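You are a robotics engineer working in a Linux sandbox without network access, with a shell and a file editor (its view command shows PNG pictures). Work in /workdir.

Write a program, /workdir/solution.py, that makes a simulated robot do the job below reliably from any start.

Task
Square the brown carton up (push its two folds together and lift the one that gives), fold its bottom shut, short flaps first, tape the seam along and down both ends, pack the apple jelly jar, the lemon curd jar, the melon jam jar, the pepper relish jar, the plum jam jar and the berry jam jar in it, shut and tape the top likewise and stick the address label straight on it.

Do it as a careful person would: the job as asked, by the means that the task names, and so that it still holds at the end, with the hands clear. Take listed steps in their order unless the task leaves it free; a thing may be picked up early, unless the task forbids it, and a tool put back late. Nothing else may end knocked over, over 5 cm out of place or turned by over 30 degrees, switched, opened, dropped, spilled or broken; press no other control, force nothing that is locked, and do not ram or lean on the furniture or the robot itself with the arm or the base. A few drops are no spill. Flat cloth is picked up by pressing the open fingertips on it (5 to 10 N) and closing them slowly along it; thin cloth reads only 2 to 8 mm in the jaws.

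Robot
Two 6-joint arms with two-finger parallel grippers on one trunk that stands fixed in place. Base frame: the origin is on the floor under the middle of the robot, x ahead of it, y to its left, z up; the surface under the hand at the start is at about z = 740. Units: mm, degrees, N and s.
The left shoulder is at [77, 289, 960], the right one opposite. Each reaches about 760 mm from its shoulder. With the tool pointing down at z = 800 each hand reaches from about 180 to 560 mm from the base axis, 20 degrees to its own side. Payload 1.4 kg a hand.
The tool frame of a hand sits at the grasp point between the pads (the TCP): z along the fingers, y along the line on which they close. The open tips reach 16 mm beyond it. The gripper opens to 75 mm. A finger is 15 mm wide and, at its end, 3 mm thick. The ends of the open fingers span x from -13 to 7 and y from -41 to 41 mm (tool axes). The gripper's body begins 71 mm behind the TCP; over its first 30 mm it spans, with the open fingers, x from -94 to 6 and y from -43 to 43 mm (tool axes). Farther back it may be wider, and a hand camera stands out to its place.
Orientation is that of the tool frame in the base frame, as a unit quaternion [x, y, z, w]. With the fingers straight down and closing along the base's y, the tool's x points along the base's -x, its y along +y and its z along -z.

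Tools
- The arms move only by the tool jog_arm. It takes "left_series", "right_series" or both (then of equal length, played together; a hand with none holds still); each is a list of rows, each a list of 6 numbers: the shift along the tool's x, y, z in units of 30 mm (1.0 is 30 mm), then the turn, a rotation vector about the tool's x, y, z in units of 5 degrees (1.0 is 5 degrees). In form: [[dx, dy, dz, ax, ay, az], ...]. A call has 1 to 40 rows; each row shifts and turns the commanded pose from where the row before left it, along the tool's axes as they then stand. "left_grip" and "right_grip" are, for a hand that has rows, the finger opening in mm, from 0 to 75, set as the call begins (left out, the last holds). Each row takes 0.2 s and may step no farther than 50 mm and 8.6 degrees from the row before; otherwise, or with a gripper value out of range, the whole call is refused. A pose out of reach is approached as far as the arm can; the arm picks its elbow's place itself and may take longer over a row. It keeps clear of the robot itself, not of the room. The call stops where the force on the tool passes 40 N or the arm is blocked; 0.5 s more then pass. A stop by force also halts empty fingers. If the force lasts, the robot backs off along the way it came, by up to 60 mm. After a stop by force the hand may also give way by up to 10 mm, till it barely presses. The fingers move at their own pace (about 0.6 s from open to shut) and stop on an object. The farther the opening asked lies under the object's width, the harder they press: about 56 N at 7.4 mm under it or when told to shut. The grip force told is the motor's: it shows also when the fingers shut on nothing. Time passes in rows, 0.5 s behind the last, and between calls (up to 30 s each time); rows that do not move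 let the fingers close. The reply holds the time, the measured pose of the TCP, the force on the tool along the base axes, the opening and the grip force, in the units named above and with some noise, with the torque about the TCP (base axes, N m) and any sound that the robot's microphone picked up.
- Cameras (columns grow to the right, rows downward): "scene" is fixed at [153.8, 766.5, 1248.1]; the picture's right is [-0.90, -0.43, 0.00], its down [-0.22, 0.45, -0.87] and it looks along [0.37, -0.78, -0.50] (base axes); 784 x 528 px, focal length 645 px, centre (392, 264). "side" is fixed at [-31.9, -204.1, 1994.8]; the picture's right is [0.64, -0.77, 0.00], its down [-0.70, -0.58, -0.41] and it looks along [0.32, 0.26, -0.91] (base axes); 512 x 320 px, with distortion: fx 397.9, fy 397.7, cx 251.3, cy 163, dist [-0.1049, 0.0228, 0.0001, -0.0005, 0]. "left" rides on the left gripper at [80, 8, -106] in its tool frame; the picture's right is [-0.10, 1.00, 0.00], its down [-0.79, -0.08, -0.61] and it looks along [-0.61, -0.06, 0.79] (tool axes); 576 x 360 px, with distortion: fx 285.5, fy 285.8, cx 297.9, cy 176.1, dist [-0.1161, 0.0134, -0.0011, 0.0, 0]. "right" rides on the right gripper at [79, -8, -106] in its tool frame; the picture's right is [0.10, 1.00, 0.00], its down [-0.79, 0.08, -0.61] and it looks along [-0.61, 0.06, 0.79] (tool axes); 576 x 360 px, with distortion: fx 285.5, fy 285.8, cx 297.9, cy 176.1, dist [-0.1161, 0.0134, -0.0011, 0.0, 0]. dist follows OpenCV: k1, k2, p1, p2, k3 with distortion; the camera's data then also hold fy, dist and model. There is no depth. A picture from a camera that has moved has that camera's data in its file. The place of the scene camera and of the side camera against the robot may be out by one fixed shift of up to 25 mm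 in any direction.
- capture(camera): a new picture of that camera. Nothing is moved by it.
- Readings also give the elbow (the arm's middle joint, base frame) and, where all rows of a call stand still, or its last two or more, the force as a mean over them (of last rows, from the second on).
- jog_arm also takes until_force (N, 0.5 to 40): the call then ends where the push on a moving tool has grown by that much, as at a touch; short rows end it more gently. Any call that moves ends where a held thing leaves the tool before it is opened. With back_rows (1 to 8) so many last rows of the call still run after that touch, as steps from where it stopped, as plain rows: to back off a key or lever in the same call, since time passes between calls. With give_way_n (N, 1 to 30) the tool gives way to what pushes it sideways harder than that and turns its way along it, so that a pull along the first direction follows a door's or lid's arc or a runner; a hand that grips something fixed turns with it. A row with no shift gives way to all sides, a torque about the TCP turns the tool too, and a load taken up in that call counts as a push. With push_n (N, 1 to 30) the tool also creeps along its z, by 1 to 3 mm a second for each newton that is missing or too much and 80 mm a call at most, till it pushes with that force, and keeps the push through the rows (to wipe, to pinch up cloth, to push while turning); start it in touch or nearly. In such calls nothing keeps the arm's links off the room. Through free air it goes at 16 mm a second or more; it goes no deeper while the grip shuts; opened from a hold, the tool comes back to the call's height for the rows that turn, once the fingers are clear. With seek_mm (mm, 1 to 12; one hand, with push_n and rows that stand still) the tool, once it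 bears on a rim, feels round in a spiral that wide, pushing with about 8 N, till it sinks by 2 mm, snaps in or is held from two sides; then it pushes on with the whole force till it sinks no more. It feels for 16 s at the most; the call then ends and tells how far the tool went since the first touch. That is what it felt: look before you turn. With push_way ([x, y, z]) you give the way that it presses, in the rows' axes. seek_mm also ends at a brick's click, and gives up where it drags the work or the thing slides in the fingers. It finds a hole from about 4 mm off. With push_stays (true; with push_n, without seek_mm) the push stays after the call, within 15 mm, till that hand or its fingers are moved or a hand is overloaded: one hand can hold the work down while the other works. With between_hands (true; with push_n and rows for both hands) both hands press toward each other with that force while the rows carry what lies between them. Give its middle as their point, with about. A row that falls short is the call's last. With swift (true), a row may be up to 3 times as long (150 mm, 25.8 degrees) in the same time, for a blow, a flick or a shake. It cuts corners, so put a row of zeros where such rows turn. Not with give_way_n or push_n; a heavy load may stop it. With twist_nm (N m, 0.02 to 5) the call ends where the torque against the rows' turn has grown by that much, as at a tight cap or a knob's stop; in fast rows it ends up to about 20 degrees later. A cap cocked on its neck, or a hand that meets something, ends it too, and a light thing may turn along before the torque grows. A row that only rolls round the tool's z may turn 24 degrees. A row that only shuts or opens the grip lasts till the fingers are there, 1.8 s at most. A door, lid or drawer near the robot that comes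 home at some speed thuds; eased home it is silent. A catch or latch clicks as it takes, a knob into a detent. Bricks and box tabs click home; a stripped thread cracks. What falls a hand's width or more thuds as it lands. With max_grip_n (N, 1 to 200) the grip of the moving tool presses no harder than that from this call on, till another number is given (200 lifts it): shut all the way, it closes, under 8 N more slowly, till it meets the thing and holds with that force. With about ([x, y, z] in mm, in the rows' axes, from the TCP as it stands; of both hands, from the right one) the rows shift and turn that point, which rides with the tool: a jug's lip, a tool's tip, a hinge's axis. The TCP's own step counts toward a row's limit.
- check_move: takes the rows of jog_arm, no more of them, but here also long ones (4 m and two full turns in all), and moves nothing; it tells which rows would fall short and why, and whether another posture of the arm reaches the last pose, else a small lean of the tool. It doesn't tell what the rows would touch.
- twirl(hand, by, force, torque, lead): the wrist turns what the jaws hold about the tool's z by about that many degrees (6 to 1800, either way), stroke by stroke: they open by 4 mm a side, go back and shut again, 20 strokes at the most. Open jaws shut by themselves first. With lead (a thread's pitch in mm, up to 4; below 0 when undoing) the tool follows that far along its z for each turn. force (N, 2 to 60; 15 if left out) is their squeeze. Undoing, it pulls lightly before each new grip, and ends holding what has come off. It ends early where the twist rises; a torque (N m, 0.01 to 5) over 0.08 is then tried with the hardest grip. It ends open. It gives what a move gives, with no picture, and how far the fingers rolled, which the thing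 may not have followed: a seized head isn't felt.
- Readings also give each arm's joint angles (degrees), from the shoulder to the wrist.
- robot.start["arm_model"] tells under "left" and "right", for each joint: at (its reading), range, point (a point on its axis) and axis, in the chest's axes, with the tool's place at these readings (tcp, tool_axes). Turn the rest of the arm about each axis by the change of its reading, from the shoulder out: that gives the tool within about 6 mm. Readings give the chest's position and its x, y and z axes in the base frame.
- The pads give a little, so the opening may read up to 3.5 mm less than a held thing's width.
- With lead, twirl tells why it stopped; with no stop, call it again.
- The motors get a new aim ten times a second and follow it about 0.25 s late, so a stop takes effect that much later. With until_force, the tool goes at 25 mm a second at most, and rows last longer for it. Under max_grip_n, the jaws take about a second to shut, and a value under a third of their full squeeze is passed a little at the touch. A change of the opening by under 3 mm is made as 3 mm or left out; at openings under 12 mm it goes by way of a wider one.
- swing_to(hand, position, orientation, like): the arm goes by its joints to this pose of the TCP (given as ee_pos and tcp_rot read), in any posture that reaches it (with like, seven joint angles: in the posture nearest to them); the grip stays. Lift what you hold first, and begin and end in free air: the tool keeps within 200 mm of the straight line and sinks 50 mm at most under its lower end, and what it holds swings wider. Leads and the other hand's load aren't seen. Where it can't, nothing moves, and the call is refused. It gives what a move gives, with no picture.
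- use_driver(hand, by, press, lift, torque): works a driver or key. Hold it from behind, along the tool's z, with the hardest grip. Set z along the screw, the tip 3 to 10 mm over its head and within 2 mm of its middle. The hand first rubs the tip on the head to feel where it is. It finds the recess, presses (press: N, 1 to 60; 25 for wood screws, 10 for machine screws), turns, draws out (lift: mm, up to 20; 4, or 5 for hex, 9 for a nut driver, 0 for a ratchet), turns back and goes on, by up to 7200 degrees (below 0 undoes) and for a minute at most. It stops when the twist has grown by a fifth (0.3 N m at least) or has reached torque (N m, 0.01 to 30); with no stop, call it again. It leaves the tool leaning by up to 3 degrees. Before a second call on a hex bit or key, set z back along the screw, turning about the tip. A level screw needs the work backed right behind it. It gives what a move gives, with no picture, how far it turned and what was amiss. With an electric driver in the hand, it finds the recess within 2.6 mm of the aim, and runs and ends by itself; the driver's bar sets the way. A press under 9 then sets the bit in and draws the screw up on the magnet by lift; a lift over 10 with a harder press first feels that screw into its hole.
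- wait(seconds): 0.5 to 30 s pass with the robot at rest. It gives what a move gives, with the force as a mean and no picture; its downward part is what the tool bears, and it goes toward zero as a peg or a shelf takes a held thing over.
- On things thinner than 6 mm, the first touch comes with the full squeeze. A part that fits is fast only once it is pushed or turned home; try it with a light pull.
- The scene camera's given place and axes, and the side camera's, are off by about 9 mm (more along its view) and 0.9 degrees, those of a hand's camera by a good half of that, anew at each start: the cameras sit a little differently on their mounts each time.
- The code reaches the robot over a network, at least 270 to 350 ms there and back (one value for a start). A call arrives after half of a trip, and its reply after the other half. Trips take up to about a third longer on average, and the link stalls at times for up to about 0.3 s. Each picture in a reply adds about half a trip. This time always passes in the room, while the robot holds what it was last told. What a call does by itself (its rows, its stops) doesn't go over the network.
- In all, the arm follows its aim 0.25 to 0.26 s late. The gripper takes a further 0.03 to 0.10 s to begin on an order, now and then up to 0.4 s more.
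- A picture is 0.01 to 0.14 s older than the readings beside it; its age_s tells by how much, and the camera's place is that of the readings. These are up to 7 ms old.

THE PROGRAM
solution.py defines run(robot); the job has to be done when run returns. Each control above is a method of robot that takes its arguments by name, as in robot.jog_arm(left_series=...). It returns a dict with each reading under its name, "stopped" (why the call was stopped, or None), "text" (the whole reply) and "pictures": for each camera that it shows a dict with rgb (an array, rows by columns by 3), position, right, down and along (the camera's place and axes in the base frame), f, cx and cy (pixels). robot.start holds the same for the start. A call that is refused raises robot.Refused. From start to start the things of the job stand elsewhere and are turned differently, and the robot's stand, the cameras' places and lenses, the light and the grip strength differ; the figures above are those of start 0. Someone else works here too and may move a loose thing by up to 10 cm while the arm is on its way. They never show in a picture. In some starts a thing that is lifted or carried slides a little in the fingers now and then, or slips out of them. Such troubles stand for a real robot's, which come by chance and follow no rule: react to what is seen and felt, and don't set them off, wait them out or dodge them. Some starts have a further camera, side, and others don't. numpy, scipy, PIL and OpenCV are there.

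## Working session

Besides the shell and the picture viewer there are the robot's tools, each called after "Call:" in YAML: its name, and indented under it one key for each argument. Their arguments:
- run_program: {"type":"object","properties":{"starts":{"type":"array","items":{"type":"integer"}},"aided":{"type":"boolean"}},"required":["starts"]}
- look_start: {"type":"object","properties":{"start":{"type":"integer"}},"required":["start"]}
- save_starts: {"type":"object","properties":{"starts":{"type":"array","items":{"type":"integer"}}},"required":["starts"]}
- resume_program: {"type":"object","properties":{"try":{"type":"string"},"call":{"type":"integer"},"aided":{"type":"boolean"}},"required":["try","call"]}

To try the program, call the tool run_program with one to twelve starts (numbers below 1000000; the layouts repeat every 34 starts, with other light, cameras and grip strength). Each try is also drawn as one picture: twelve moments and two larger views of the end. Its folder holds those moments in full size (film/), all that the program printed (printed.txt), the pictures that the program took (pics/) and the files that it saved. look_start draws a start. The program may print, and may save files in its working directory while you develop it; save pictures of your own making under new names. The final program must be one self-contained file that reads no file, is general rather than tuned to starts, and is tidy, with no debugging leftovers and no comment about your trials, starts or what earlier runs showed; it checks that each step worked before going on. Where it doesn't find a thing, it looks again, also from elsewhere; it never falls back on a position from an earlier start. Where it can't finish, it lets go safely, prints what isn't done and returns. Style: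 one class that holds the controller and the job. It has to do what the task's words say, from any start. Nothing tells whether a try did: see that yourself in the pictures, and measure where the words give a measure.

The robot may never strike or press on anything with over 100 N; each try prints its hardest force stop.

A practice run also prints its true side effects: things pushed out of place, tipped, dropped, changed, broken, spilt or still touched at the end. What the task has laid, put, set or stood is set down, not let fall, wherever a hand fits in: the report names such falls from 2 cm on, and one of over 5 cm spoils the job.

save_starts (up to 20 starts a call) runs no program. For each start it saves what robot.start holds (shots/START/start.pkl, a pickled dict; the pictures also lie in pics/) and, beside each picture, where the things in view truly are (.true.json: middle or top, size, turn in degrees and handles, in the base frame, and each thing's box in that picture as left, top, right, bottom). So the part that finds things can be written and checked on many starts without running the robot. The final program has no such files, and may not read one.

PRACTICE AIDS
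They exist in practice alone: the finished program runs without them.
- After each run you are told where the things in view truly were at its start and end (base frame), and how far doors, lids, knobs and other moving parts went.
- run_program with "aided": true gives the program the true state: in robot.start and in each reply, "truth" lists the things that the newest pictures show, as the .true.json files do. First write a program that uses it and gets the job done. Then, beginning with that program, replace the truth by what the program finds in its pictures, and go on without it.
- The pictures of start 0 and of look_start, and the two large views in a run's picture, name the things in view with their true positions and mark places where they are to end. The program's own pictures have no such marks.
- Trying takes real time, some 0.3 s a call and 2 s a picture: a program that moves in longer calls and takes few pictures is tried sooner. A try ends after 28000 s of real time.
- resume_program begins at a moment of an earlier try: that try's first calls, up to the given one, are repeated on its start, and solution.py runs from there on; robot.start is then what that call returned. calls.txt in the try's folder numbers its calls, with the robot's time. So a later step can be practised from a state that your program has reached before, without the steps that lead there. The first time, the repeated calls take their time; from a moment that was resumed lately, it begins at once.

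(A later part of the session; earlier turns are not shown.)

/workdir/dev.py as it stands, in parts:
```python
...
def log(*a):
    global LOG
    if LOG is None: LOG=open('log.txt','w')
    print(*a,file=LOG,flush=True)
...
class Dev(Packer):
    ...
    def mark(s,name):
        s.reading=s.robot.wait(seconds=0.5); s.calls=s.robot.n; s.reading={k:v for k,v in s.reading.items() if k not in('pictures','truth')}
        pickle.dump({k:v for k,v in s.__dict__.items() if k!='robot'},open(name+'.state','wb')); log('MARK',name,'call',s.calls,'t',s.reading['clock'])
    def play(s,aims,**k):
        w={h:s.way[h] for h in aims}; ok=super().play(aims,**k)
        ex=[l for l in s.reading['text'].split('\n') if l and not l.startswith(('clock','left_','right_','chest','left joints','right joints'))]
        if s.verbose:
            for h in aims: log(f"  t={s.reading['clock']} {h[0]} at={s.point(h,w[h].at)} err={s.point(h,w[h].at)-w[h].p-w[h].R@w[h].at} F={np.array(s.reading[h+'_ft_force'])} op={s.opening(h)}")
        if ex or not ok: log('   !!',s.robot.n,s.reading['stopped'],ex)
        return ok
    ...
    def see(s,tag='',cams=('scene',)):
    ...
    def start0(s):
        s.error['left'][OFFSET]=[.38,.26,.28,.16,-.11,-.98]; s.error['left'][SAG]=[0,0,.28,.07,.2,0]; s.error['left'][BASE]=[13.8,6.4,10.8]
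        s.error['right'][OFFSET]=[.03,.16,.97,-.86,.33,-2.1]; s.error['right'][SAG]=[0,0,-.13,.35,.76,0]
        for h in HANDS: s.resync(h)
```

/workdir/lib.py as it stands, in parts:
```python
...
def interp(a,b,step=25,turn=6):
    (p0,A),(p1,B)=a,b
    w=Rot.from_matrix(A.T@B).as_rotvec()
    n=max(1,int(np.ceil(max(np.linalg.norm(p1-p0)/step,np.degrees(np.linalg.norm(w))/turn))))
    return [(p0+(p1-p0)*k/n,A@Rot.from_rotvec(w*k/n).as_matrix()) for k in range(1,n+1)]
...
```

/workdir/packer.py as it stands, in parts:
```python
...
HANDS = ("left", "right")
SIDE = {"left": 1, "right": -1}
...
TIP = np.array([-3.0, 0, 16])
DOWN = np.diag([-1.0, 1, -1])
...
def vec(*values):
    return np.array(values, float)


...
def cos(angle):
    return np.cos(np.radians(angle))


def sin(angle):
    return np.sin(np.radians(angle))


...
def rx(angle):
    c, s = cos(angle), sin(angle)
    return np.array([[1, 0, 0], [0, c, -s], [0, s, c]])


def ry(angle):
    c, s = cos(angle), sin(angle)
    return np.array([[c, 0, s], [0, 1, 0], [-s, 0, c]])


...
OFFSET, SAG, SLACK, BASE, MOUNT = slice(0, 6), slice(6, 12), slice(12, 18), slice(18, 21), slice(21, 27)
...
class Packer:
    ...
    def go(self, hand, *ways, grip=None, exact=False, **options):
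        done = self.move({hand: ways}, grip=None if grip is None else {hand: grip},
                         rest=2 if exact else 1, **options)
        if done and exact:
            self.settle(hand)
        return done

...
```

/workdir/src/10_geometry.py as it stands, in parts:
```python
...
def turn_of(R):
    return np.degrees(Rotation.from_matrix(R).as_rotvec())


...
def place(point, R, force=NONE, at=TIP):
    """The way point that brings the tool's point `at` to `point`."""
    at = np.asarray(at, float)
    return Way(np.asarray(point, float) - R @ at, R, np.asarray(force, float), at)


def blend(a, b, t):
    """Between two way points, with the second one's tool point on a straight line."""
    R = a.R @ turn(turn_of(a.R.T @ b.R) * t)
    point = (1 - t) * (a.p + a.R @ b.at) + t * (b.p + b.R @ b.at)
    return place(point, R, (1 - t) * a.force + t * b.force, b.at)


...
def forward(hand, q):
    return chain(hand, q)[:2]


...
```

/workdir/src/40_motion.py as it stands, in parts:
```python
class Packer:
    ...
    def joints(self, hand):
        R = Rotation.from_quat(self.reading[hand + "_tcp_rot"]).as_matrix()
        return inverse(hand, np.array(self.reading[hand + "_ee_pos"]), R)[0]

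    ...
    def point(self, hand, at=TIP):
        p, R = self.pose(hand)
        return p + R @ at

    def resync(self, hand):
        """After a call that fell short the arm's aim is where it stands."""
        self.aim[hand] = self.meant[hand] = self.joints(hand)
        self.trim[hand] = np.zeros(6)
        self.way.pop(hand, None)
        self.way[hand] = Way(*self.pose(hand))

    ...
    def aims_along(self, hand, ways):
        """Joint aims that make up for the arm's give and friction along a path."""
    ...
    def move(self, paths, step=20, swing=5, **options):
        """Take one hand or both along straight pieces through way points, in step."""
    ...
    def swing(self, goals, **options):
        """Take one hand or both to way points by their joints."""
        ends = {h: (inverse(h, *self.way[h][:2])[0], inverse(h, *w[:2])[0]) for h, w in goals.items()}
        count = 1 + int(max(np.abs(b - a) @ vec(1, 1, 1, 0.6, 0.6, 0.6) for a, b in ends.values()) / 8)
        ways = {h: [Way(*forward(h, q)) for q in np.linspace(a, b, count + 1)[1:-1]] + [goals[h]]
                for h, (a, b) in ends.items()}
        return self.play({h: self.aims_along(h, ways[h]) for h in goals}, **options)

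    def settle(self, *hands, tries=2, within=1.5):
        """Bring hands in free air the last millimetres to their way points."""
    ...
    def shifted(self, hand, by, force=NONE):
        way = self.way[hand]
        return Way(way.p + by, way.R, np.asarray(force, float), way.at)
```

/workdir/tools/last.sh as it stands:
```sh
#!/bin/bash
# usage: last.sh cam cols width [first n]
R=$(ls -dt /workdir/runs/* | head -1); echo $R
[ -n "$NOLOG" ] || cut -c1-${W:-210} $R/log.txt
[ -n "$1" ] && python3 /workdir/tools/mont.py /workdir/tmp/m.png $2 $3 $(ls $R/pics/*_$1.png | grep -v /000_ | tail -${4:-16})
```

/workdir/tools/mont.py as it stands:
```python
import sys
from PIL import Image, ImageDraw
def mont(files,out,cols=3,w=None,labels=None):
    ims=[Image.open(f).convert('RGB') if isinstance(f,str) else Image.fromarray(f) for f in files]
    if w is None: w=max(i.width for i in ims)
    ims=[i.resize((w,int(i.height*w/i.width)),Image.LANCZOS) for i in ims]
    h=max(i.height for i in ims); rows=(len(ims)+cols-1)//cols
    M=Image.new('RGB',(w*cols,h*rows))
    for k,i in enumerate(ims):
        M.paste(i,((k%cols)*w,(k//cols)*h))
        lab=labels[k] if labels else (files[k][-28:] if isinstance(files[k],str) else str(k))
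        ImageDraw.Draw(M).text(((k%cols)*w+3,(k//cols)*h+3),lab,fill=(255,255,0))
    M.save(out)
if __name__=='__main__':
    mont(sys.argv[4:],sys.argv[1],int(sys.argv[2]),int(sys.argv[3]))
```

```bash
cd /workdir; python3 - <<'E'
s=open('dev.py').read()
s=s.replace("""'left joints','right joints'))]""","""'left joints','right joints','stops so far','stopped in'))]""")
s=s.replace("s.reading['stopped'],ex)","(s.reading['stopped'] or '')[:90],ex)")
open('dev.py','w').write(s)
E
cat > solution.py <<'E'
import sys; sys.path.insert(0,'/workdir')
from dev import *
def run(robot):
    d=Dev(robot); d.start0(); L,R=HANDS
    # press the right finger on the flat carton / table at different tilts and rates
    for tilt,rate in ((0,1),(0,4),(45,1),(45,4),(-20,1)):
        O=ry(-tilt)@DOWN if tilt>=0 else rx(-tilt)@DOWN
        P=vec(430,40,751) if tilt>=0 else vec(380,40,751)
        d.swing({R:place(P+[0,0,60],O)},grip={R:0}); d.go(R,place(P,O,[0,0,-2]),step=8)
        z=d.point(R); log('tilt',tilt,'rate',rate,'touch',z)
        for F in range(2,42,4):
            ways=[place(z,O,[0,0,-f]) for f in np.arange(F+rate,F+4.01,rate)]
            aims=d.aims_along(R,ways); ok=d.play({R:aims})
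            p0,R0=forward(R,aims[-1]); p1,R1=forward(R,d.joints(R))
            if F>=14 or not ok: log(F+4,ok,'F',np.array(d.reading['right_ft_force']),'lead',round(np.linalg.norm(p0-p1)),round(np.linalg.norm(turn_of(R0.T@R1))),aims[-1]-d.joints(R),'z',d.point(R)-z)
            if not ok: break
        d.go(R,place(P+[0,0,60],O))
E
```

```text
(no output)
```

Call:
run_program:
  starts: [0]
  aided: true

```text
start 0: the program ran to its end; ended at 48 s after 29 calls; force stops 0; side effects: none; picture: runs/017_start0/film.png
truly, at the start (base frame, mm): brown carton middle [380.0, 230.0, 742.0], turned -90.0 degrees; apple jelly jar middle [265.0, -85.0, 761.0], turned -99.0 degrees; brown carton inside top [335.0, 230.0, 818.0], turned -90.0 degrees; lemon curd jar middle [234.0, -181.0, 761.0], turned -174.0 degrees; melon jam jar middle [347.0, -85.0, 761.0], turned -81.0 degrees; pepper relish jar middle [356.0, -225.0, 761.0], turned -9.0 degrees; plum jam jar middle [450.0, -66.0, 761.0], turned -143.0 degrees; berry jam jar middle [552.0, 11.0, 761.0], turned 52.0 degrees; address label middle [550.0, -160.0, 815.0], turned -90.0 degrees; brown carton back bottom flap middle [291.0, 80.0, 751.0], turned to 0.0 degrees (shut 90.0, open 0.0); brown carton back wall middle [380.0, 80.0, 751.0], turned to 178.0 degrees (shut 90.0, open 0.0); brown carton right bottom flap middle [295.0, 50.0, 744.0], turned to -0.0 degrees (shut 90.0, open 0.0); brown carton right wall middle [380.0, 50.0, 744.0], turned to 2.0 degrees (shut 90.0, open 0.0); brown carton front bottom flap middle [291.0, 230.0, 742.0], turned to 0.0 degrees (shut 90.0, open 0.0); brown carton back top flap middle [469.0, 80.0, 751.0], turned to 0.0 degrees (shut 90.0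, open 0.0); brown carton left bottom flap middle [295.0, 260.0, 748.0], turned to 0.0 degrees (shut 90.0, open 0.0)
truly, at the end (base frame, mm): brown carton middle [388.0, 231.0, 742.0], turned -95.0 degrees; apple jelly jar middle [265.0, -85.0, 761.0], turned -99.0 degrees; brown carton inside top [343.0, 235.0, 818.0], turned -95.0 degrees; lemon curd jar middle [234.0, -181.0, 761.0], turned -174.0 degrees; melon jam jar middle [347.0, -85.0, 761.0], turned -81.0 degrees; pepper relish jar middle [356.0, -225.0, 761.0], turned -9.0 degrees; plum jam jar middle [450.0, -66.0, 761.0], turned -143.0 degrees; berry jam jar middle [552.0, 11.0, 761.0], turned 52.0 degrees; address label middle [550.0, -160.0, 815.0], turned -90.0 degrees; brown carton back wall middle [374.0, 81.0, 751.0], turned to 178.0 degrees (shut 90.0, open 0.0); brown carton back top flap middle [462.0, 73.0, 751.0], turned to 0.0 degrees (shut 90.0, open 0.0); brown carton back bottom flap middle [285.0, 90.0, 751.0], turned to 0.0 degrees (shut 90.0, open 0.0); brown carton front top flap middle [476.0, 222.0, 742.0], turned to 0.0 degrees (shut 90.0, open 0.0); brown carton front bottom flap middle [299.0, 239.0, 742.0], turned to 0.0 degrees (shut 90.0, open 0.0); brown carton left wall middle [391.0, 261.0, 748.0], turned to 2.0 degrees (shut 90.0, open 0.0); brown carton left top flap middle [475.0, 253.0, 748.0], turned to 0.0 degrees (shut 90.0, open 0.0)
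truly, parts that move: brown carton back bottom flap turns from 90 (shut) to 0 (open) degrees: 0 at the start, 0 to 0 on the way, 0 at the end; brown carton back wall turns from 90 (shut) to 0 (open) degrees: 178 at the start, 178 to 178 on the way, 178 at the end; brown carton right bottom flap turns from 90 (shut) to 0 (open) degrees: -0 at the start, -0 to -0 on the way, 0 at the end; brown carton right wall turns from 90 (shut) to 0 (open) degrees: 2 at the start, 2 to 2 on the way, 2 at the end; brown carton front bottom flap turns from 90 (shut) to 0 (open) degrees: 0 at the start, 0 to 0 on the way, 0 at the end; brown carton back top flap turns from 90 (shut) to 0 (open) degrees: 0 at the start, 0 to 0 on the way, 0 at the end; brown carton left bottom flap turns from 90 (shut) to 0 (open) degrees: 0 at the start, 0 to 0 on the way, 0 at the end; brown carton right top flap turns from 90 (shut) to 0 (open) degrees: -0 at the start, -0 to 0.1 on the way, 0.1 at the end
```

```bash
cd /workdir; W=170 tools/last.sh
```

```text
/workdir/runs/017_start0
   !! 1  ['right hand out of reach, approached as far as the arm can: row 22 (row 22: the arm would meet the other arm; short by 9.0 mm and 0.0 degrees)']
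   UNREACH right [425.3  32.7 826.5] [39.1 74.4 20.5 84.6 89.7 41.1] -1
   !! 2  ['right hand out of reach, approached as far as the arm can: row 1 (row 1: the arm would meet the other arm; short by 12.0 mm and 1.0 degrees)']
tilt 0 rate 1 touch [427.9  31.6 818. ]
   UNREACH right [424.9  31.6 834. ] [39.  77.3 13.5 89.7 89.7 41.1] -8
   !! 3  ['right hand out of reach, approached as far as the arm can: row 1 (row 1: the arm would meet the other arm; short by 18.0 mm and 1.0 degrees)']
6 False F [-2.5 -2.5  1.7] lead 31 3 [-0.   6.3 -5.4  1.5  1.2  0.3] z [0.2 1.1 0.2]
   UNREACH right [427.  40. 827.] [39.6 78.  13.4 88.9 89.7 41.7] -13
   !! 4  ['right hand out of reach, approached as far as the arm can: row 1 (row 1: the arm would meet the other arm; short by 17.0 mm and 1.0 degrees)']
   UNREACH right [423.3  33.4 829.6] [39.3 76.2 16.2 87.5 89.8 41.4] -4
   !! 5  ['right hand out of reach, approached as far as the arm can: row 1 (row 1: the arm would meet the other arm; short by 11.0 mm and 1.0 degrees)']
   UNREACH right [425.9  32.7 826.4] [39.1 74.5 20.3 84.7 89.9 41.2] -2
   !! 6  ['right hand out of reach, approached as far as the arm can: row 1 (row 1: the arm would meet the other arm; short by 9.0 mm and 1.0 degrees)']
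tilt 0 rate 4 touch [428.5  31.4 817.9]
   UNREACH right [425.5  31.4 833.9] [39.  77.5 13.6 89.6 89.8 41.1] -8
   !! 7  ['right hand out of reach, approached as far as the arm can: row 1 (row 1: the arm would meet the other arm; short by 30.0 mm and 2.0 degrees)']
6 False F [-3.1 -1.6 -0.1] lead 29 2 [-0.2  5.3 -3.7  0.4  0.1  0.1] z [ 0.   1.3 -0.1]
   UNREACH right [427.  40. 827.] [39.6 78.  13.4 88.9 89.7 41.7] -13
   !! 8  ['right hand out of reach, approached as far as the arm can: row 1 (row 1: the arm would meet the other arm; short by 18.0 mm and 1.0 degrees)']
   UNREACH right [429.1  35.1 831.7] [39.6 73.6 20.5 84.  91.3 41.3] -1
   !! 9  ['right hand out of reach, approached as far as the arm can: row 1 (row 1: the arm would meet the other arm; short by 8.0 mm and 3.0 degrees)']
   !! 10  ['right hand out of reach, approached as far as the arm can: row 1 (row 1: the arm would meet the other arm; short by 6.0 mm and 5.0 degrees)']
tilt 45 rate 1 touch [429.3  33.1 819.4]
   !! 11  ['right hand out of reach, approached as far as the arm can: row 1 (row 1: the arm would meet the other arm; short by 18.0 mm and 7.0 degrees)']
6 False F [-1.4 -2.1  0.4] lead 62 38 [ 12.3 -39.1  88.5 -71.8  30.9   2.7] z [ 0.2 -0.4 -2.3]
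   !! 12  ['right hand out of reach, approached as far as the arm can: row 1 (row 1: the arm would meet the other arm; short by 4.0 mm and 6.0 degrees)']
   UNREACH right [428.8  35.8 830.1] [39.5 75.6 16.8 85.9 91.1 41.4] -3
   !! 13  ['right hand out of reach, approached as far as the arm can: row 1 (row 1: the arm would meet the other arm; short by 8.0 mm and 3.0 degrees)']
   !! 14  ['right hand out of reach, approached as far as the arm can: row 1 (row 1: the arm would meet the other arm; short by 6.0 mm and 5.0 degrees)']
tilt 45 rate 4 touch [429.5  33.3 819.4]
   !! 15  ['right hand out of reach, approached as far as the arm can: row 1 (row 1: the arm would meet the other arm; short by 18.0 mm and 8.0 degrees)']
6 False F [-1.4 -1.8  1.4] lead 51 39 [ 12.3 -38.9  86.5 -72.1  31.5   2.7] z [-0.7 -0.7 -3.3]
   !! 16  ['right hand out of reach, approached as far as the arm can: row 1 (row 1: the arm would meet the other arm; short by 4.0 mm and 6.0 degrees)']
   UNREACH right [426.3  35.5 832. ] [39.  75.  18.  85.8 88.8 41.3] -3
   !! 17  ['right hand out of reach, approached as far as the arm can: row 11 (row 11: the arm would meet the other arm; short by 4.0 mm and 1.0 degrees)']
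   !! 18  ['right hand out of reach, approached as far as the arm can: row 2 (row 2: the arm would meet the other arm; short by 4.0 mm and 1.0 degrees)']
tilt -20 rate 1 touch [414.5  46.4 792.6]
18 True F [-1.2 -1.1  8.5] lead 54 9 [ 0.2  5.   0.8  2.2  3.9 -0.7] z [ -8.1 -28.4 -35.7]
22 True F [ 1.1  0.6 13.3] lead 73 12 [ 0.2  6.4  1.6  2.6  5.6 -0.9] z [ -7.2 -27.8 -34.3]
26 True F [-1.8 -0.6 17.3] lead 91 15 [ 0.2  7.8  2.4  2.8  7.3 -1.1] z [ -7.3 -26.9 -33.2]
30 True F [-0.9  0.4 22.4] lead 109 18 [ 0.1  9.1  3.3  2.8  9.  -1.5] z [ -7.3 -26.  -31.6]
34 True F [-0.1 -0.4 26.6] lead 124 20 [ 0.2 10.3  4.3  2.3 10.6 -1.7] z [ -8.6 -26.7 -31.6]
38 True F [ 0.4  0.6 29.6] lead 137 22 [ 0.2 11.1  5.1  1.9 12.2 -1.9] z [ -9.8 -27.6 -34.4]
   !! 28 stopped in row 4 (right hand): the arm was blocked (hand on something outside); the comman []
42 False F [ 0.9 -0.1  6.8] lead 164 26 [ 0.1 13.6  6.3  1.7 14.2 -2.3] z [-10.  -33.6 -46.1]
```

```bash
cd /workdir; cat > solution.py <<'E'
import sys; sys.path.insert(0,'/workdir')
from dev import *
def run(robot):
    d=Dev(robot); d.start0(); L,R=HANDS
    d.swing({L:place([330,420,1000],DOWN)})
    for tilt,rate in ((0,1),(0,4),(45,1),(45,4),(80,1),(80,4)):
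        O=ry(-tilt)@DOWN
        P=vec(330,-310,740) if tilt==0 else vec(520,-310,740)
        if tilt==80: O=ry(-55)@DOWN
        d.go(R,d.shifted(R,[0,0,0])); d.swing({R:place(P+[0,0,150],O)},grip={R:0}); d.go(R,place(P,O,[0,0,-2]),step=15)
        z=d.point(R); log('tilt',tilt,'rate',rate,'touch',z)
        for F in range(2,42,4):
            ways=[place(z,O,[0,0,-f]) for f in np.arange(F+rate,F+4.01,rate)]
            aims=d.aims_along(R,ways); ok=d.play({R:aims})
            p0,R0=forward(R,aims[-1]); p1,R1=forward(R,d.joints(R))
            o=(F+4,ok,'F',np.array(d.reading['right_ft_force']),'lead',round(np.linalg.norm(p0-p1)),round(np.linalg.norm(turn_of(R0.T@R1))),aims[-1]-d.joints(R),'z',d.point(R)-z)
            if not ok: break
            last=o
        log(*last); log(*o)
        d.go(R,place(P+[0,0,150],O))
E
```

```text
(no output)
```

Call:
run_program:
  starts: [0]

```text
start 0: the program ran to its end; ended at 126 s after 61 calls; force stops 2, the hardest at 52 N; side effects: none; picture: runs/018_start0/film.png
truly, at the start (base frame, mm): brown carton middle [380.0, 230.0, 742.0], turned -90.0 degrees; apple jelly jar middle [265.0, -85.0, 761.0], turned -99.0 degrees; brown carton inside top [335.0, 230.0, 818.0], turned -90.0 degrees; lemon curd jar middle [234.0, -181.0, 761.0], turned -174.0 degrees; melon jam jar middle [347.0, -85.0, 761.0], turned -81.0 degrees; pepper relish jar middle [356.0, -225.0, 761.0], turned -9.0 degrees; plum jam jar middle [450.0, -66.0, 761.0], turned -143.0 degrees; berry jam jar middle [552.0, 11.0, 761.0], turned 52.0 degrees; address label middle [550.0, -160.0, 815.0], turned -90.0 degrees; brown carton back bottom flap middle [291.0, 80.0, 751.0], turned to 0.0 degrees (shut 90.0, open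 0.0); brown carton back wall middle [380.0, 80.0, 751.0], turned to 178.0 degrees (shut 90.0, open 0.0); brown carton right bottom flap middle [295.0, 50.0, 744.0], turned to -0.0 degrees (shut 90.0, open 0.0); brown carton right wall middle [380.0, 50.0, 744.0], turned to 2.0 degrees (shut 90.0, open 0.0); brown carton front bottom flap middle [291.0, 230.0, 742.0], turned to 0.0 degrees (shut 90.0, open 0.0); brown carton back top flap middle [469.0, 80.0, 751.0], turned to 0.0 degrees (shut 90.0, open 0.0); brown carton left bottom flap middle [295.0, 260.0, 748.0], turned to 0.0 degrees (shut 90.0, open 0.0)
truly, at the end (base frame, mm): brown carton middle [380.0, 230.0, 742.0], turned -90.0 degrees; apple jelly jar middle [265.0, -85.0, 761.0], turned -99.0 degrees; brown carton inside top [335.0, 230.0, 818.0], turned -90.0 degrees; lemon curd jar middle [234.0, -181.0, 761.0], turned -174.0 degrees; melon jam jar middle [347.0, -85.0, 761.0], turned -81.0 degrees; pepper relish jar middle [356.0, -225.0, 761.0], turned -9.0 degrees; plum jam jar middle [450.0, -66.0, 761.0], turned -143.0 degrees; berry jam jar middle [552.0, 11.0, 761.0], turned 52.0 degrees; address label middle [550.0, -160.0, 815.0], turned -90.0 degrees; label feeder middle [576.0, -160.0, 777.0], turned -90.0 degrees; red tape gun middle [404.0, 452.0, 769.0], turned 5.0 degrees; brown carton left bottom flap middle [295.0, 260.0, 748.0], turned to 0.0 degrees (shut 90.0, open 0.0); brown carton left wall middle [380.0, 260.0, 748.0], turned to 2.0 degrees (shut 90.0, open 0.0); brown carton front bottom flap middle [291.0, 230.0, 742.0], turned to 0.0 degrees (shut 90.0, open 0.0); brown carton left top flap middle [465.0, 260.0, 748.0], turned to 0.0 degrees (shut 90.0, open 0.0);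 brown carton front top flap middle [469.0, 230.0, 742.0], turned to 0.0 degrees (shut 90.0, open 0.0)
truly, parts that move: brown carton back bottom flap turns from 90 (shut) to 0 (open) degrees: 0 at the start, 0 to 0 on the way, 0 at the end; brown carton back wall turns from 90 (shut) to 0 (open) degrees: 178 at the start, 178 to 178 on the way, 178 at the end; brown carton right bottom flap turns from 90 (shut) to 0 (open) degrees: -0 at the start, -0 to -0 on the way, -0 at the end; brown carton right wall turns from 90 (shut) to 0 (open) degrees: 2 at the start, 2 to 2 on the way, 2 at the end; brown carton front bottom flap turns from 90 (shut) to 0 (open) degrees: 0 at the start, 0 to 0 on the way, 0 at the end; brown carton back top flap turns from 90 (shut) to 0 (open) degrees: 0 at the start, 0 to 0 on the way, 0 at the end; brown carton left bottom flap turns from 90 (shut) to 0 (open) degrees: 0 at the start, 0 to 0 on the way, 0 at the end; brown carton left wall turns from 90 (shut) to 0 (open) degrees: 2 at the start, 2 to 2 on the way, 2 at the end
```

```bash
cd /workdir; W=170 tools/last.sh
```

```text
/workdir/runs/018_start0
tilt 0 rate 1 touch [ 322. -311.  738.]
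42 True F [ 2.1 -0.2 11.9] lead 60 2 [ -0.3   9.8   4.3 -11.9   0.9  -0.7] z [ 2.6 -0.   7.1]
42 True F [ 2.1 -0.2 11.9] lead 60 2 [ -0.3   9.8   4.3 -11.9   0.9  -0.7] z [ 2.6 -0.   7.1]
tilt 0 rate 4 touch [ 340.1 -309.9  778.5]
42 True F [ 1.  -0.2  2. ] lead 51 2 [-0.   7.5  4.  -9.6  0.8 -0.3] z [ -6.5   0.7 -10.1]
42 True F [ 1.  -0.2  2. ] lead 51 2 [-0.   7.5  4.  -9.6  0.8 -0.3] z [ -6.5   0.7 -10.1]
tilt 45 rate 1 touch [ 520.9 -305.2  774.3]
   !! 41 stopped in row 5 (right hand): the arm was blocked (hand on something outside); the comman []
34 True F [ 7.5 -0.1 20.9] lead 166 27 [-0.1 14.8  7.1  5.6  0.8 -0.6] z [-83.5   3.6 -23.5]
38 False F [-0.3 -0.9  3. ] lead 194 34 [-0.1 16.4  8.1  9.   1.1 -0.7] z [-96.    4.  -33.3]
tilt 45 rate 4 touch [ 495.2 -310.7  742.5]
   !! 47 stopped in row 3 (right hand): the arm was blocked (hand on something outside); the comman []
6 True F [4.9 0.6 3.9] lead 42 7 [-0.3  1.5  1.4  4.6 -0.5 -0.5] z [-1.3 -0.1  2.4]
10 False F [-0.5 -0.9  0.9] lead 91 17 [-0.4  3.8  2.1 11.  -0.4 -0.5] z [-4.9  0.5 -0.4]
   !! 51 stopped in row 12 (right hand): the force on the tool passed its limit at 40 N (the readin []
tilt 80 rate 1 touch [ 494.4 -310.1  741.7]
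   !! 54 stopped in row 5 (right hand): the arm was blocked (hand on something outside); the comman []
10 True F [ 4.5  0.9 16.2] lead 106 19 [-0.2  4.6  2.9 11.6 -0.6 -0.1] z [ 4.7 -1.   7.1]
14 False F [1.  0.9 2.6] lead 147 27 [-0.3  6.2  4.1 16.5 -0.4 -0.2] z [0.4 0.3 1.3]
   !! 58 stopped in row 12 (right hand): the force on the tool passed its limit at 52 N (the readin []
tilt 80 rate 4 touch [ 492.3 -309.8  741.8]
   !! 60 stopped in row 3 (right hand): the arm was blocked (hand on something outside); the comman []
6 True F [3.6 0.8 8.4] lead 64 11 [ 0.1  3.6  1.7  5.6 -0.2 -0.4] z [ 1.7 -1.   6.4]
10 False F [-0.2  0.2  3.4] lead 110 20 [ 0.   5.1  2.4 12.9 -0.1 -0.5] z [-2.7 -0.5  1.9]
```

```bash
cd /workdir; sed -n 1,32p runs/018_start0/calls.txt | cut -c1-220; ls runs/018_start0
```

```text
1 3.7 s jog_arm
2 5.0 s jog_arm
3 8.2 s jog_arm
4 11.5 s jog_arm
5 13.4 s jog_arm
6 15.3 s jog_arm
7 17.2 s jog_arm
8 19.1 s jog_arm
9 21.0 s jog_arm
10 23.1 s jog_arm
11 25.0 s jog_arm
12 26.8 s jog_arm
13 29.3 s jog_arm
14 31.2 s jog_arm
15 35.3 s jog_arm
16 36.5 s jog_arm
17 37.8 s jog_arm
18 41.1 s jog_arm
19 42.5 s jog_arm
20 43.8 s jog_arm
21 45.1 s jog_arm
22 46.4 s jog_arm
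23 47.6 s jog_arm
24 48.9 s jog_arm
25 50.2 s jog_arm
26 51.5 s jog_arm
27 52.8 s jog_arm
28 54.1 s jog_arm
29 58.2 s jog_arm
30 59.5 s jog_arm
31 61.8 s jog_arm
32 65.1 s jog_arm
calls.txt
film
film.png
log.txt
pics
printed.txt
solution.py
```

```bash
cd /workdir; cat > solution.py <<'E'
import sys; sys.path.insert(0,'/workdir')
from dev import *
def run(robot):
    d=Dev(robot); d.start0(); L,R=HANDS
    d.swing({L:place([330,420,1000],DOWN)})
    for tilt,rate in ((0,1),):
        O=ry(-tilt)@DOWN
        P=vec(330,-310,740) if tilt==0 else vec(520,-310,740)
        d.swing({R:place(P+[0,0,150],O)},grip={R:0}); d.go(R,place(P,O,[0,0,-2]),step=15)
        z=d.point(R); log('tilt',tilt,'rate',rate,'touch',z)
        for F in range(2,42,4):
            ways=[place(z,O,[0,0,-f]) for f in np.arange(F+rate,F+4.01,rate)]
            aims=d.aims_along(R,ways); ok=d.play({R:aims})
            p0,R0=forward(R,aims[-1]); p1,R1=forward(R,d.joints(R))
            log(F+4,ok,'F',np.array(d.reading['right_ft_force']),'lead',round(np.linalg.norm(p0-p1)),round(np.linalg.norm(turn_of(R0.T@R1))),aims[-1]-d.joints(R),'z',d.point(R)-z,d.reading['clock'])
            if F in(14,30,34): log([l for l in d.reading['text'].split('\n') if not l.startswith(('left','chest'))])
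        d.go(R,place(P+[0,0,150],O)); log(d.point(R)); log([l for l in d.reading['text'].split('\n') if not l.startswith(('left','chest'))])
E
```

```text
(no output)
```

Call:
run_program:
  starts: [0]
  aided: true

```text
start 0: the program ran to its end; ended at 31 s after 14 calls; force stops 2, the hardest at 46 N; side effects: none; picture: runs/019_start0/film.png
truly, at the start (base frame, mm): brown carton middle [380.0, 230.0, 742.0], turned -90.0 degrees; apple jelly jar middle [265.0, -85.0, 761.0], turned -99.0 degrees; brown carton inside top [335.0, 230.0, 818.0], turned -90.0 degrees; lemon curd jar middle [234.0, -181.0, 761.0], turned -174.0 degrees; melon jam jar middle [347.0, -85.0, 761.0], turned -81.0 degrees; pepper relish jar middle [356.0, -225.0, 761.0], turned -9.0 degrees; plum jam jar middle [450.0, -66.0, 761.0], turned -143.0 degrees; berry jam jar middle [552.0, 11.0, 761.0], turned 52.0 degrees; address label middle [550.0, -160.0, 815.0], turned -90.0 degrees; brown carton back bottom flap middle [291.0, 80.0, 751.0], turned to 0.0 degrees (shut 90.0, open 0.0); brown carton back wall middle [380.0, 80.0, 751.0], turned to 178.0 degrees (shut 90.0, open 0.0); brown carton right bottom flap middle [295.0, 50.0, 744.0], turned to -0.0 degrees (shut 90.0, open 0.0); brown carton right wall middle [380.0, 50.0, 744.0], turned to 2.0 degrees (shut 90.0, open 0.0); brown carton front bottom flap middle [291.0, 230.0, 742.0], turned to 0.0 degrees (shut 90.0, open 0.0); brown carton back top flap middle [469.0, 80.0, 751.0], turned to 0.0 degrees (shut 90.0, open 0.0); brown carton left bottom flap middle [295.0, 260.0, 748.0], turned to 0.0 degrees (shut 90.0, open 0.0)
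truly, at the end (base frame, mm): brown carton middle [380.0, 230.0, 742.0], turned -90.0 degrees; apple jelly jar middle [265.0, -85.0, 761.0], turned -99.0 degrees; brown carton inside top [335.0, 230.0, 818.0], turned -90.0 degrees; lemon curd jar middle [234.0, -181.0, 761.0], turned -174.0 degrees; melon jam jar middle [347.0, -85.0, 761.0], turned -81.0 degrees; pepper relish jar middle [356.0, -225.0, 761.0], turned -9.0 degrees; plum jam jar middle [450.0, -66.0, 761.0], turned -143.0 degrees; berry jam jar middle [552.0, 11.0, 761.0], turned 52.0 degrees; address label middle [550.0, -160.0, 815.0], turned -90.0 degrees; red tape gun middle [404.0, 452.0, 769.0], turned 5.0 degrees; brown carton left bottom flap middle [295.0, 260.0, 748.0], turned to 0.0 degrees (shut 90.0, open 0.0); brown carton left wall middle [380.0, 260.0, 748.0], turned to 2.0 degrees (shut 90.0, open 0.0); label feeder middle [576.0, -160.0, 777.0], turned -90.0 degrees; brown carton front bottom flap middle [291.0, 230.0, 742.0], turned to 0.0 degrees (shut 90.0, open 0.0); brown carton left top flap middle [465.0, 260.0, 748.0], turned to 0.0 degrees (shut 90.0, open 0.0); brown carton front top flap middle [469.0, 230.0, 742.0], turned to 0.0 degrees (shut 90.0, open 0.0)
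truly, parts that move: brown carton back bottom flap turns from 90 (shut) to 0 (open) degrees: 0 at the start, 0 to 0 on the way, 0 at the end; brown carton back wall turns from 90 (shut) to 0 (open) degrees: 178 at the start, 178 to 178 on the way, 178 at the end; brown carton right bottom flap turns from 90 (shut) to 0 (open) degrees: -0 at the start, -0 to -0 on the way, -0 at the end; brown carton right wall turns from 90 (shut) to 0 (open) degrees: 2 at the start, 2 to 2 on the way, 2 at the end; brown carton front bottom flap turns from 90 (shut) to 0 (open) degrees: 0 at the start, 0 to 0 on the way, 0 at the end; brown carton back top flap turns from 90 (shut) to 0 (open) degrees: 0 at the start, 0 to 0 on the way, 0 at the end; brown carton left bottom flap turns from 90 (shut) to 0 (open) degrees: 0 at the start, 0 to 0 on the way, 0 at the end; brown carton left wall turns from 90 (shut) to 0 (open) degrees: 2 at the start, 2 to 2 on the way, 2 at the end
```

```bash
cd /workdir; W=700 tools/last.sh
```

```text
/workdir/runs/019_start0
tilt 0 rate 1 touch [ 322.9 -310.6  738.2]
6 True F [2.7 0.8 6.7] lead 8 1 [-0.4  0.6  1.1 -2.   0.5 -0.8] z [-0.9 -0.2 -0.5] 12.2
10 True F [ 2.1  0.1 11. ] lead 15 1 [-0.5  2.   1.3 -2.9  0.5 -0.8] z [-0.4 -0.1  0.2] 14.1
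14 True F [ 1.7  1.7 17.5] lead 22 1 [-0.4  3.2  1.6 -3.9  0.5 -0.8] z [ 0.  -0.4  0.8] 16.0
18 True F [ 1.4  1.2 22.7] lead 29 2 [-0.4  4.5  2.  -4.9  0.6 -0.8] z [ 0.5 -0.5  1.6] 17.9
['clock: 17.9', 'right_ee_pos: [319.0, -309.5, 753.8]', 'right_tcp_rot: [0.02, 1.0, 0.0, 0.001]', 'right_ft_force: [1.4, 1.2, 22.7]', 'right_ft_torque: [-0.01, 0.14, 0.0]', 'right_opening: 0.0', 'right_grasp_force: 41.5', 'right_joint angles: [-2.1, 28.5, 0.0, 126.8, 24.6, 90.0, 0.2]', 'right_elbow: [206.1, -305.0, 1192.0]', "right joints allow a turn about the tool's z of: [120.0, -120.0]"]
22 True F [-0.4  1.3 29.6] lead 35 2 [-0.4  5.5  2.4 -6.1  0.6 -0.8] z [ 0.3 -0.5  2.2] 19.8
26 True F [ 0.9  2.6 31.1] lead 36 1 [-0.4  5.8  2.5 -7.1  0.6 -0.8] z [-3.2 -0.2  0.2] 21.7
30 True F [-0.7  2.3 35. ] lead 40 1 [-0.4  6.4  2.8 -8.3  0.6 -0.8] z [-4.8 -0.4  0.1] 23.7
34 True F [ 0.2  1.4 38.8] lead 44 1 [-0.4  7.2  3.2 -9.4  0.6 -0.8] z [-4.7 -0.4  0.7] 25.6
['clock: 25.6', 'right_ee_pos: [314.2, -309.4, 750.0]', 'right_tcp_rot: [0.02, 1.0, 0.0, -0.008]', 'right_ft_force: [0.2, 1.4, 38.8]', 'right_ft_torque: [-0.01, 0.12, -0.02]', 'right_opening: 0.0', 'right_grasp_force: 41.1', 'right_joint angles: [-2.2, 29.3, 0.0, 127.2, 24.4, 90.0, 0.1]', 'right_elbow: [209.0, -306.1, 1190.2]', "right joints allow a turn about the tool's z of: [120.0, -120.0]"]
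   !! 12 stopped in row 3 (right hand): the force on the tool passed its limit at 42 N (the reading []
38 False F [0.3 0.4 7.8] lead 55 2 [ -0.3   8.9   3.9 -10.8   0.8  -0.6] z [ 0.1 -0.5 -0.6] 26.9
['clock: 26.9', 'right_ee_pos: [319.3, -309.5, 754.7]', 'right_tcp_rot: [0.019, 1.0, 0.001, 0.001]', 'right_ft_force: [0.3, 0.4, 7.8]', 'right_ft_torque: [-0.02, 0.05, 0.05]', 'right_opening: 0.7', 'right_grasp_force: 3.5', 'right_joint angles: [-2.1, 28.4, 0.0, 126.8, 24.7, 89.9, 0.0]', 'right_elbow: [206.0, -305.1, 1192.0]', "right joints allow a turn about the tool's z of: [120.0, -120.0]", 'stops so far: 1, the hardest at 42 N', 'stopped in row 3 (right hand): the force on the tool passed its limit at 42 N (the readings are from after the stop); the commanded pose is now the measured one']
   !! 13 stopped in row 4 (right hand): the force on the tool passed its limit at 46 N (the reading []
42 False F [0.8 0.4 7.4] lead 56 1 [ -0.1   9.3   3.9 -12.8   0.3  -0.5] z [-1.3 -0.7 -1. ] 28.5
[ 327.2 -310.3  887.2]
['clock: 31.2', 'right_ee_pos: [323.7, -307.4, 907.4]', 'right_tcp_rot: [0.017, 1.0, 0.003, -0.006]', 'right_ft_force: [-0.2, -0.8, -1.5]', 'right_ft_torque: [-0.03, -0.04, 0.03]', 'right_opening: 0.0', 'right_grasp_force: 0.1', 'right_joint angles: [-1.8, 10.7, 0.0, 109.7, 60.3, 89.7, 0.1]', 'right_elbow: [129.1, -302.0, 1218.9]', "right joints allow a turn about the tool's z of: [120.0, -120.0]", 'stops so far: 2, the hardest at 46 N']
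```

```bash
cd /workdir; cat > solution.py <<'E'
def run(robot):
    print([l for l in robot.start['text'].split('\n') if not l.startswith(('left','chest'))], robot.start['stopped'], list(robot.start))
E
```

```text
(no output)
```

Call:
resume_program:
  try: "018_start0"
  call: 13

```text
start 0: the program ran to its end; ended at 29 s after 0 calls; force stops 0; side effects: none; picture: runs/020_start0/film.png
truly, at the start (base frame, mm): brown carton middle [380.0, 230.0, 742.0], turned -90.0 degrees; apple jelly jar middle [265.0, -85.0, 761.0], turned -99.0 degrees; brown carton inside top [335.0, 230.0, 818.0], turned -90.0 degrees; lemon curd jar middle [234.0, -181.0, 761.0], turned -174.0 degrees; melon jam jar middle [347.0, -85.0, 761.0], turned -81.0 degrees; pepper relish jar middle [356.0, -225.0, 761.0], turned -9.0 degrees; plum jam jar middle [450.0, -66.0, 761.0], turned -143.0 degrees; berry jam jar middle [552.0, 11.0, 761.0], turned 52.0 degrees; address label middle [550.0, -160.0, 815.0], turned -90.0 degrees; brown carton back bottom flap middle [291.0, 80.0, 751.0], turned to 0.0 degrees (shut 90.0, open 0.0); brown carton back wall middle [380.0, 80.0, 751.0], turned to 178.0 degrees (shut 90.0, open 0.0); brown carton right bottom flap middle [295.0, 50.0, 744.0], turned to -0.0 degrees (shut 90.0, open 0.0); brown carton right wall middle [380.0, 50.0, 744.0], turned to 2.0 degrees (shut 90.0, open 0.0); brown carton front bottom flap middle [291.0, 230.0, 742.0], turned to 0.0 degrees (shut 90.0, open 0.0); brown carton back top flap middle [469.0, 80.0, 751.0], turned to 0.0 degrees (shut 90.0, open 0.0); brown carton left bottom flap middle [295.0, 260.0, 748.0], turned to 0.0 degrees (shut 90.0, open 0.0)
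truly, at the end (base frame, mm): brown carton middle [380.0, 230.0, 742.0], turned -90.0 degrees; apple jelly jar middle [265.0, -85.0, 761.0], turned -99.0 degrees; brown carton inside top [335.0, 230.0, 818.0], turned -90.0 degrees; lemon curd jar middle [234.0, -181.0, 761.0], turned -174.0 degrees; melon jam jar middle [347.0, -85.0, 761.0], turned -81.0 degrees; pepper relish jar middle [356.0, -225.0, 761.0], turned -9.0 degrees; plum jam jar middle [450.0, -66.0, 761.0], turned -143.0 degrees; berry jam jar middle [552.0, 11.0, 761.0], turned 52.0 degrees; address label middle [550.0, -160.0, 815.0], turned -90.0 degrees; red tape gun middle [404.0, 452.0, 769.0], turned 5.0 degrees; label feeder middle [576.0, -160.0, 777.0], turned -90.0 degrees; brown carton left bottom flap middle [295.0, 260.0, 748.0], turned to 0.0 degrees (shut 90.0, open 0.0); brown carton left wall middle [380.0, 260.0, 748.0], turned to 2.0 degrees (shut 90.0, open 0.0); brown carton front bottom flap middle [291.0, 230.0, 742.0], turned to 0.0 degrees (shut 90.0, open 0.0); brown carton left top flap middle [465.0, 260.0, 748.0], turned to 0.0 degrees (shut 90.0, open 0.0); brown carton front top flap middle [469.0, 230.0, 742.0], turned to 0.0 degrees (shut 90.0, open 0.0)
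truly, parts that move: brown carton back bottom flap turns from 90 (shut) to 0 (open) degrees: 0 at the start, 0 to 0 on the way, 0 at the end; brown carton back wall turns from 90 (shut) to 0 (open) degrees: 178 at the start, 178 to 178 on the way, 178 at the end; brown carton right bottom flap turns from 90 (shut) to 0 (open) degrees: -0 at the start, -0 to -0 on the way, -0 at the end; brown carton right wall turns from 90 (shut) to 0 (open) degrees: 2 at the start, 2 to 2 on the way, 2 at the end; brown carton front bottom flap turns from 90 (shut) to 0 (open) degrees: 0 at the start, 0 to 0 on the way, 0 at the end; brown carton back top flap turns from 90 (shut) to 0 (open) degrees: 0 at the start, 0 to 0 on the way, 0 at the end; brown carton left bottom flap turns from 90 (shut) to 0 (open) degrees: 0 at the start, 0 to 0 on the way, 0 at the end; brown carton left wall turns from 90 (shut) to 0 (open) degrees: 2 at the start, 2 to 2 on the way, 2 at the end
['clock: 29.3', 'right_ee_pos: [319.2, -309.3, 754.9]', 'right_tcp_rot: [0.019, 1.0, 0.002, 0.002]', 'right_ft_force: [1.1, 0.1, 7.5]', 'right_ft_torque: [0.04, 0.07, 0.01]', 'right_opening: 0.3', 'right_grasp_force: 2.2', 'right_joint angles: [-2.2, 28.3, 0.0, 126.9, 24.6, 89.8, 0.0]', 'right_elbow: [205.0, -305.1, 1192.1]', "right joints allow a turn about the tool's z of: [120.0, -120.0]"] None ['stopped', 'text', 'clock', 'left_ee_pos', 'left_tcp_rot', 'left_ft_force', 'left_ft_torque', 'left_opening', 'left_grasp_force', 'left_joint angles', 'left_elbow', 'right_ee_pos', 'right_tcp_rot', 'right_ft_force', 'right_ft_torque', 'right_opening', 'right_grasp_force', 'right_joint angles', 'right_elbow', "right joints allow a turn about the tool's z of", 'chest position', 'chest axes', 'pictures', 'arm_model']
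```

```bash
cd /workdir
cat > solution.py <<'E'
import sys; sys.path.insert(0,'/workdir')
from dev import *
def run(robot):
    d=Dev(robot); d.start0(); d.verbose=False; L,R=HANDS; x=380
    O={L:rx(-18)@DOWN,R:rx(18)@DOWN}; y={L:335,R:-25}
    d.swing({h:place([x,y[h]+SIDE[h]*14,815],O[h]) for h in HANDS},grip={L:0,R:0})
    d.move({h:[place([x,y[h]+SIDE[h]*14,755],O[h])] for h in HANDS},step=12); d.settle(L,R)
    d.move({h:[place([x,y[h]+SIDE[h]*14,738],O[h],[0,0,-3])] for h in HANDS},step=5)
    for h in HANDS: d.error[h][BASE][2]+=740-d.point(h)[2]; log(d.error[h][BASE])
    d.move({h:[place([x,y[h]+SIDE[h]*14,742],O[h]),place([x,y[h]-SIDE[h]*4,741],O[h],[0,-SIDE[h]*4,0])] for h in HANDS},step=4)
    y0={h:d.point(h)[1] for h in HANDS}; log(y0)
    d.verbose=True
    def at(th,F):
        a=y0[L]-150*(1-cos(min(th,90))); c=y0[R]+(a-y0[L])+150-150*cos(th); tl=18+np.interp(th,[40,100],[0,35])
        return {L:[place([x,a,742],rx(-tl)@DOWN,[0,-F,0])],R:[place([x,c,741+148*sin(th)-np.interp(th,[60,90],[0,8])],rx(18+np.interp(th,[60,110],[0,20]))@DOWN,[0,F,0])]}
    for F in range(6,25,3): 
        d.move({h:[blend(d.way[h],at(0,F)[h][0],t) for t in(.33,.67,1)] for h in HANDS})
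    for F,th in ((24,12),(18,20),(10,35),(5,50)): d.move(at(th,F),step=6); (th>15) and d.see(th)
    d.mark('open50'); d.verbose=False
    for th,wait in ((50,0),(70,0),(90,0),(90,20),(105,0),(118,0)):
        d.move(at(th,3),step=10); d.see(('at',th))
        if wait: robot.wait(seconds=wait); d.see('waited')
        w=d.way[R]; b=th-50
        d.move({R:[place(w.p+w.R@TIP+[0,-150*(cos(max(b,15))-cos(th))-20,-min(60,150*(sin(th)-sin(max(b,15))))],w.R)]},step=10); d.see('rel')
        d.move({R:[w]},step=10)
E
```

```text
(no output)
```

Call:
run_program:
  starts: [0]
  aided: true

```text
start 0: the program ran to its end; ended at 124 s after 52 calls; force stops 0; side effects: parcel right is still touched; parcel left is still touched; parcel left top is still touched; picture: runs/021_start0/film.png
truly, at the start (base frame, mm): brown carton middle [380.0, 230.0, 742.0], turned -90.0 degrees; apple jelly jar middle [265.0, -85.0, 761.0], turned -99.0 degrees; brown carton inside top [335.0, 230.0, 818.0], turned -90.0 degrees; lemon curd jar middle [234.0, -181.0, 761.0], turned -174.0 degrees; melon jam jar middle [347.0, -85.0, 761.0], turned -81.0 degrees; pepper relish jar middle [356.0, -225.0, 761.0], turned -9.0 degrees; plum jam jar middle [450.0, -66.0, 761.0], turned -143.0 degrees; berry jam jar middle [552.0, 11.0, 761.0], turned 52.0 degrees; address label middle [550.0, -160.0, 815.0], turned -90.0 degrees; brown carton back bottom flap middle [291.0, 80.0, 751.0], turned to 0.0 degrees (shut 90.0, open 0.0); brown carton back wall middle [380.0, 80.0, 751.0], turned to 178.0 degrees (shut 90.0, open 0.0); brown carton right bottom flap middle [295.0, 50.0, 744.0], turned to -0.0 degrees (shut 90.0, open 0.0); brown carton right wall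 middle [380.0, 50.0, 744.0], turned to 2.0 degrees (shut 90.0, open 0.0); brown carton front bottom flap middle [291.0, 230.0, 742.0], turned to 0.0 degrees (shut 90.0, open 0.0); brown carton back top flap middle [469.0, 80.0, 751.0], turned to 0.0 degrees (shut 90.0, open 0.0); brown carton left bottom flap middle [295.0, 260.0, 748.0], turned to 0.0 degrees (shut 90.0, open 0.0)
truly, at the end (base frame, mm): brown carton middle [375.0, 76.0, 761.0], turned -89.0 degrees; apple jelly jar middle [265.0, -86.0, 761.0], turned -99.0 degrees; brown carton inside top [330.0, 89.0, 836.0], turned -89.0 degrees; lemon curd jar middle [234.0, -181.0, 761.0], turned -174.0 degrees; melon jam jar middle [317.0, -163.0, 761.0], turned -80.0 degrees; pepper relish jar middle [356.0, -225.0, 761.0], turned -9.0 degrees; plum jam jar middle [452.0, -84.0, 761.0], turned -145.0 degrees; berry jam jar middle [552.0, 11.0, 761.0], turned 52.0 degrees; address label middle [550.0, -160.0, 815.0], turned -90.0 degrees; brown carton right wall middle [376.0, 11.0, 846.0], turned to 111.3 degrees (shut 90.0, open 0.0); brown carton left wall middle [372.0, 221.0, 806.0], turned to 111.3 degrees (shut 90.0, open 0.0); brown carton right top flap middle [461.0, 13.0, 846.0], turned to 0.3 degrees (shut 90.0, open 0.0); brown carton right bottom flap middle [291.0, 10.0, 846.0], turned to 0.4 degrees (shut 90.0, open 0.0); brown carton left top flap middle [457.0, 220.0, 808.0], turned to 3.8 degrees (shut 90.0, open 0.0); brown carton left bottom flap middle [287.0, 219.0, 806.0], turned to 0.0 degrees (shut 90.0, open 0.0); brown carton back wall middle [373.0, 156.0, 892.0], turned to 68.7 degrees (shut 90.0, open 0.0)
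truly, parts that move: brown carton back bottom flap turns from 90 (shut) to 0 (open) degrees: 0 at the start, 0 to 0 on the way, 0 at the end; brown carton back wall turns from 90 (shut) to 0 (open) degrees: 178 at the start, 67.9 to 178 on the way, 68.7 at the end; brown carton right bottom flap turns from 90 (shut) to 0 (open) degrees: -0 at the start, -0 to 0.4 on the way, 0.4 at the end; brown carton right wall turns from 90 (shut) to 0 (open) degrees: 2 at the start, 2 to 112.1 on the way, 111.3 at the end; brown carton front bottom flap turns from 90 (shut) to 0 (open) degrees: 0 at the start, 0 to 0.9 on the way, 0.8 at the end; brown carton back top flap turns from 90 (shut) to 0 (open) degrees: 0 at the start, -1.2 to 0 on the way, -1.1 at the end; brown carton left bottom flap turns from 90 (shut) to 0 (open) degrees: 0 at the start, 0 to 0 on the way, 0 at the end; brown carton left wall turns from 90 (shut) to 0 (open) degrees: 2 at the start, 2 to 112.2 on the way, 111.3 at the end
```

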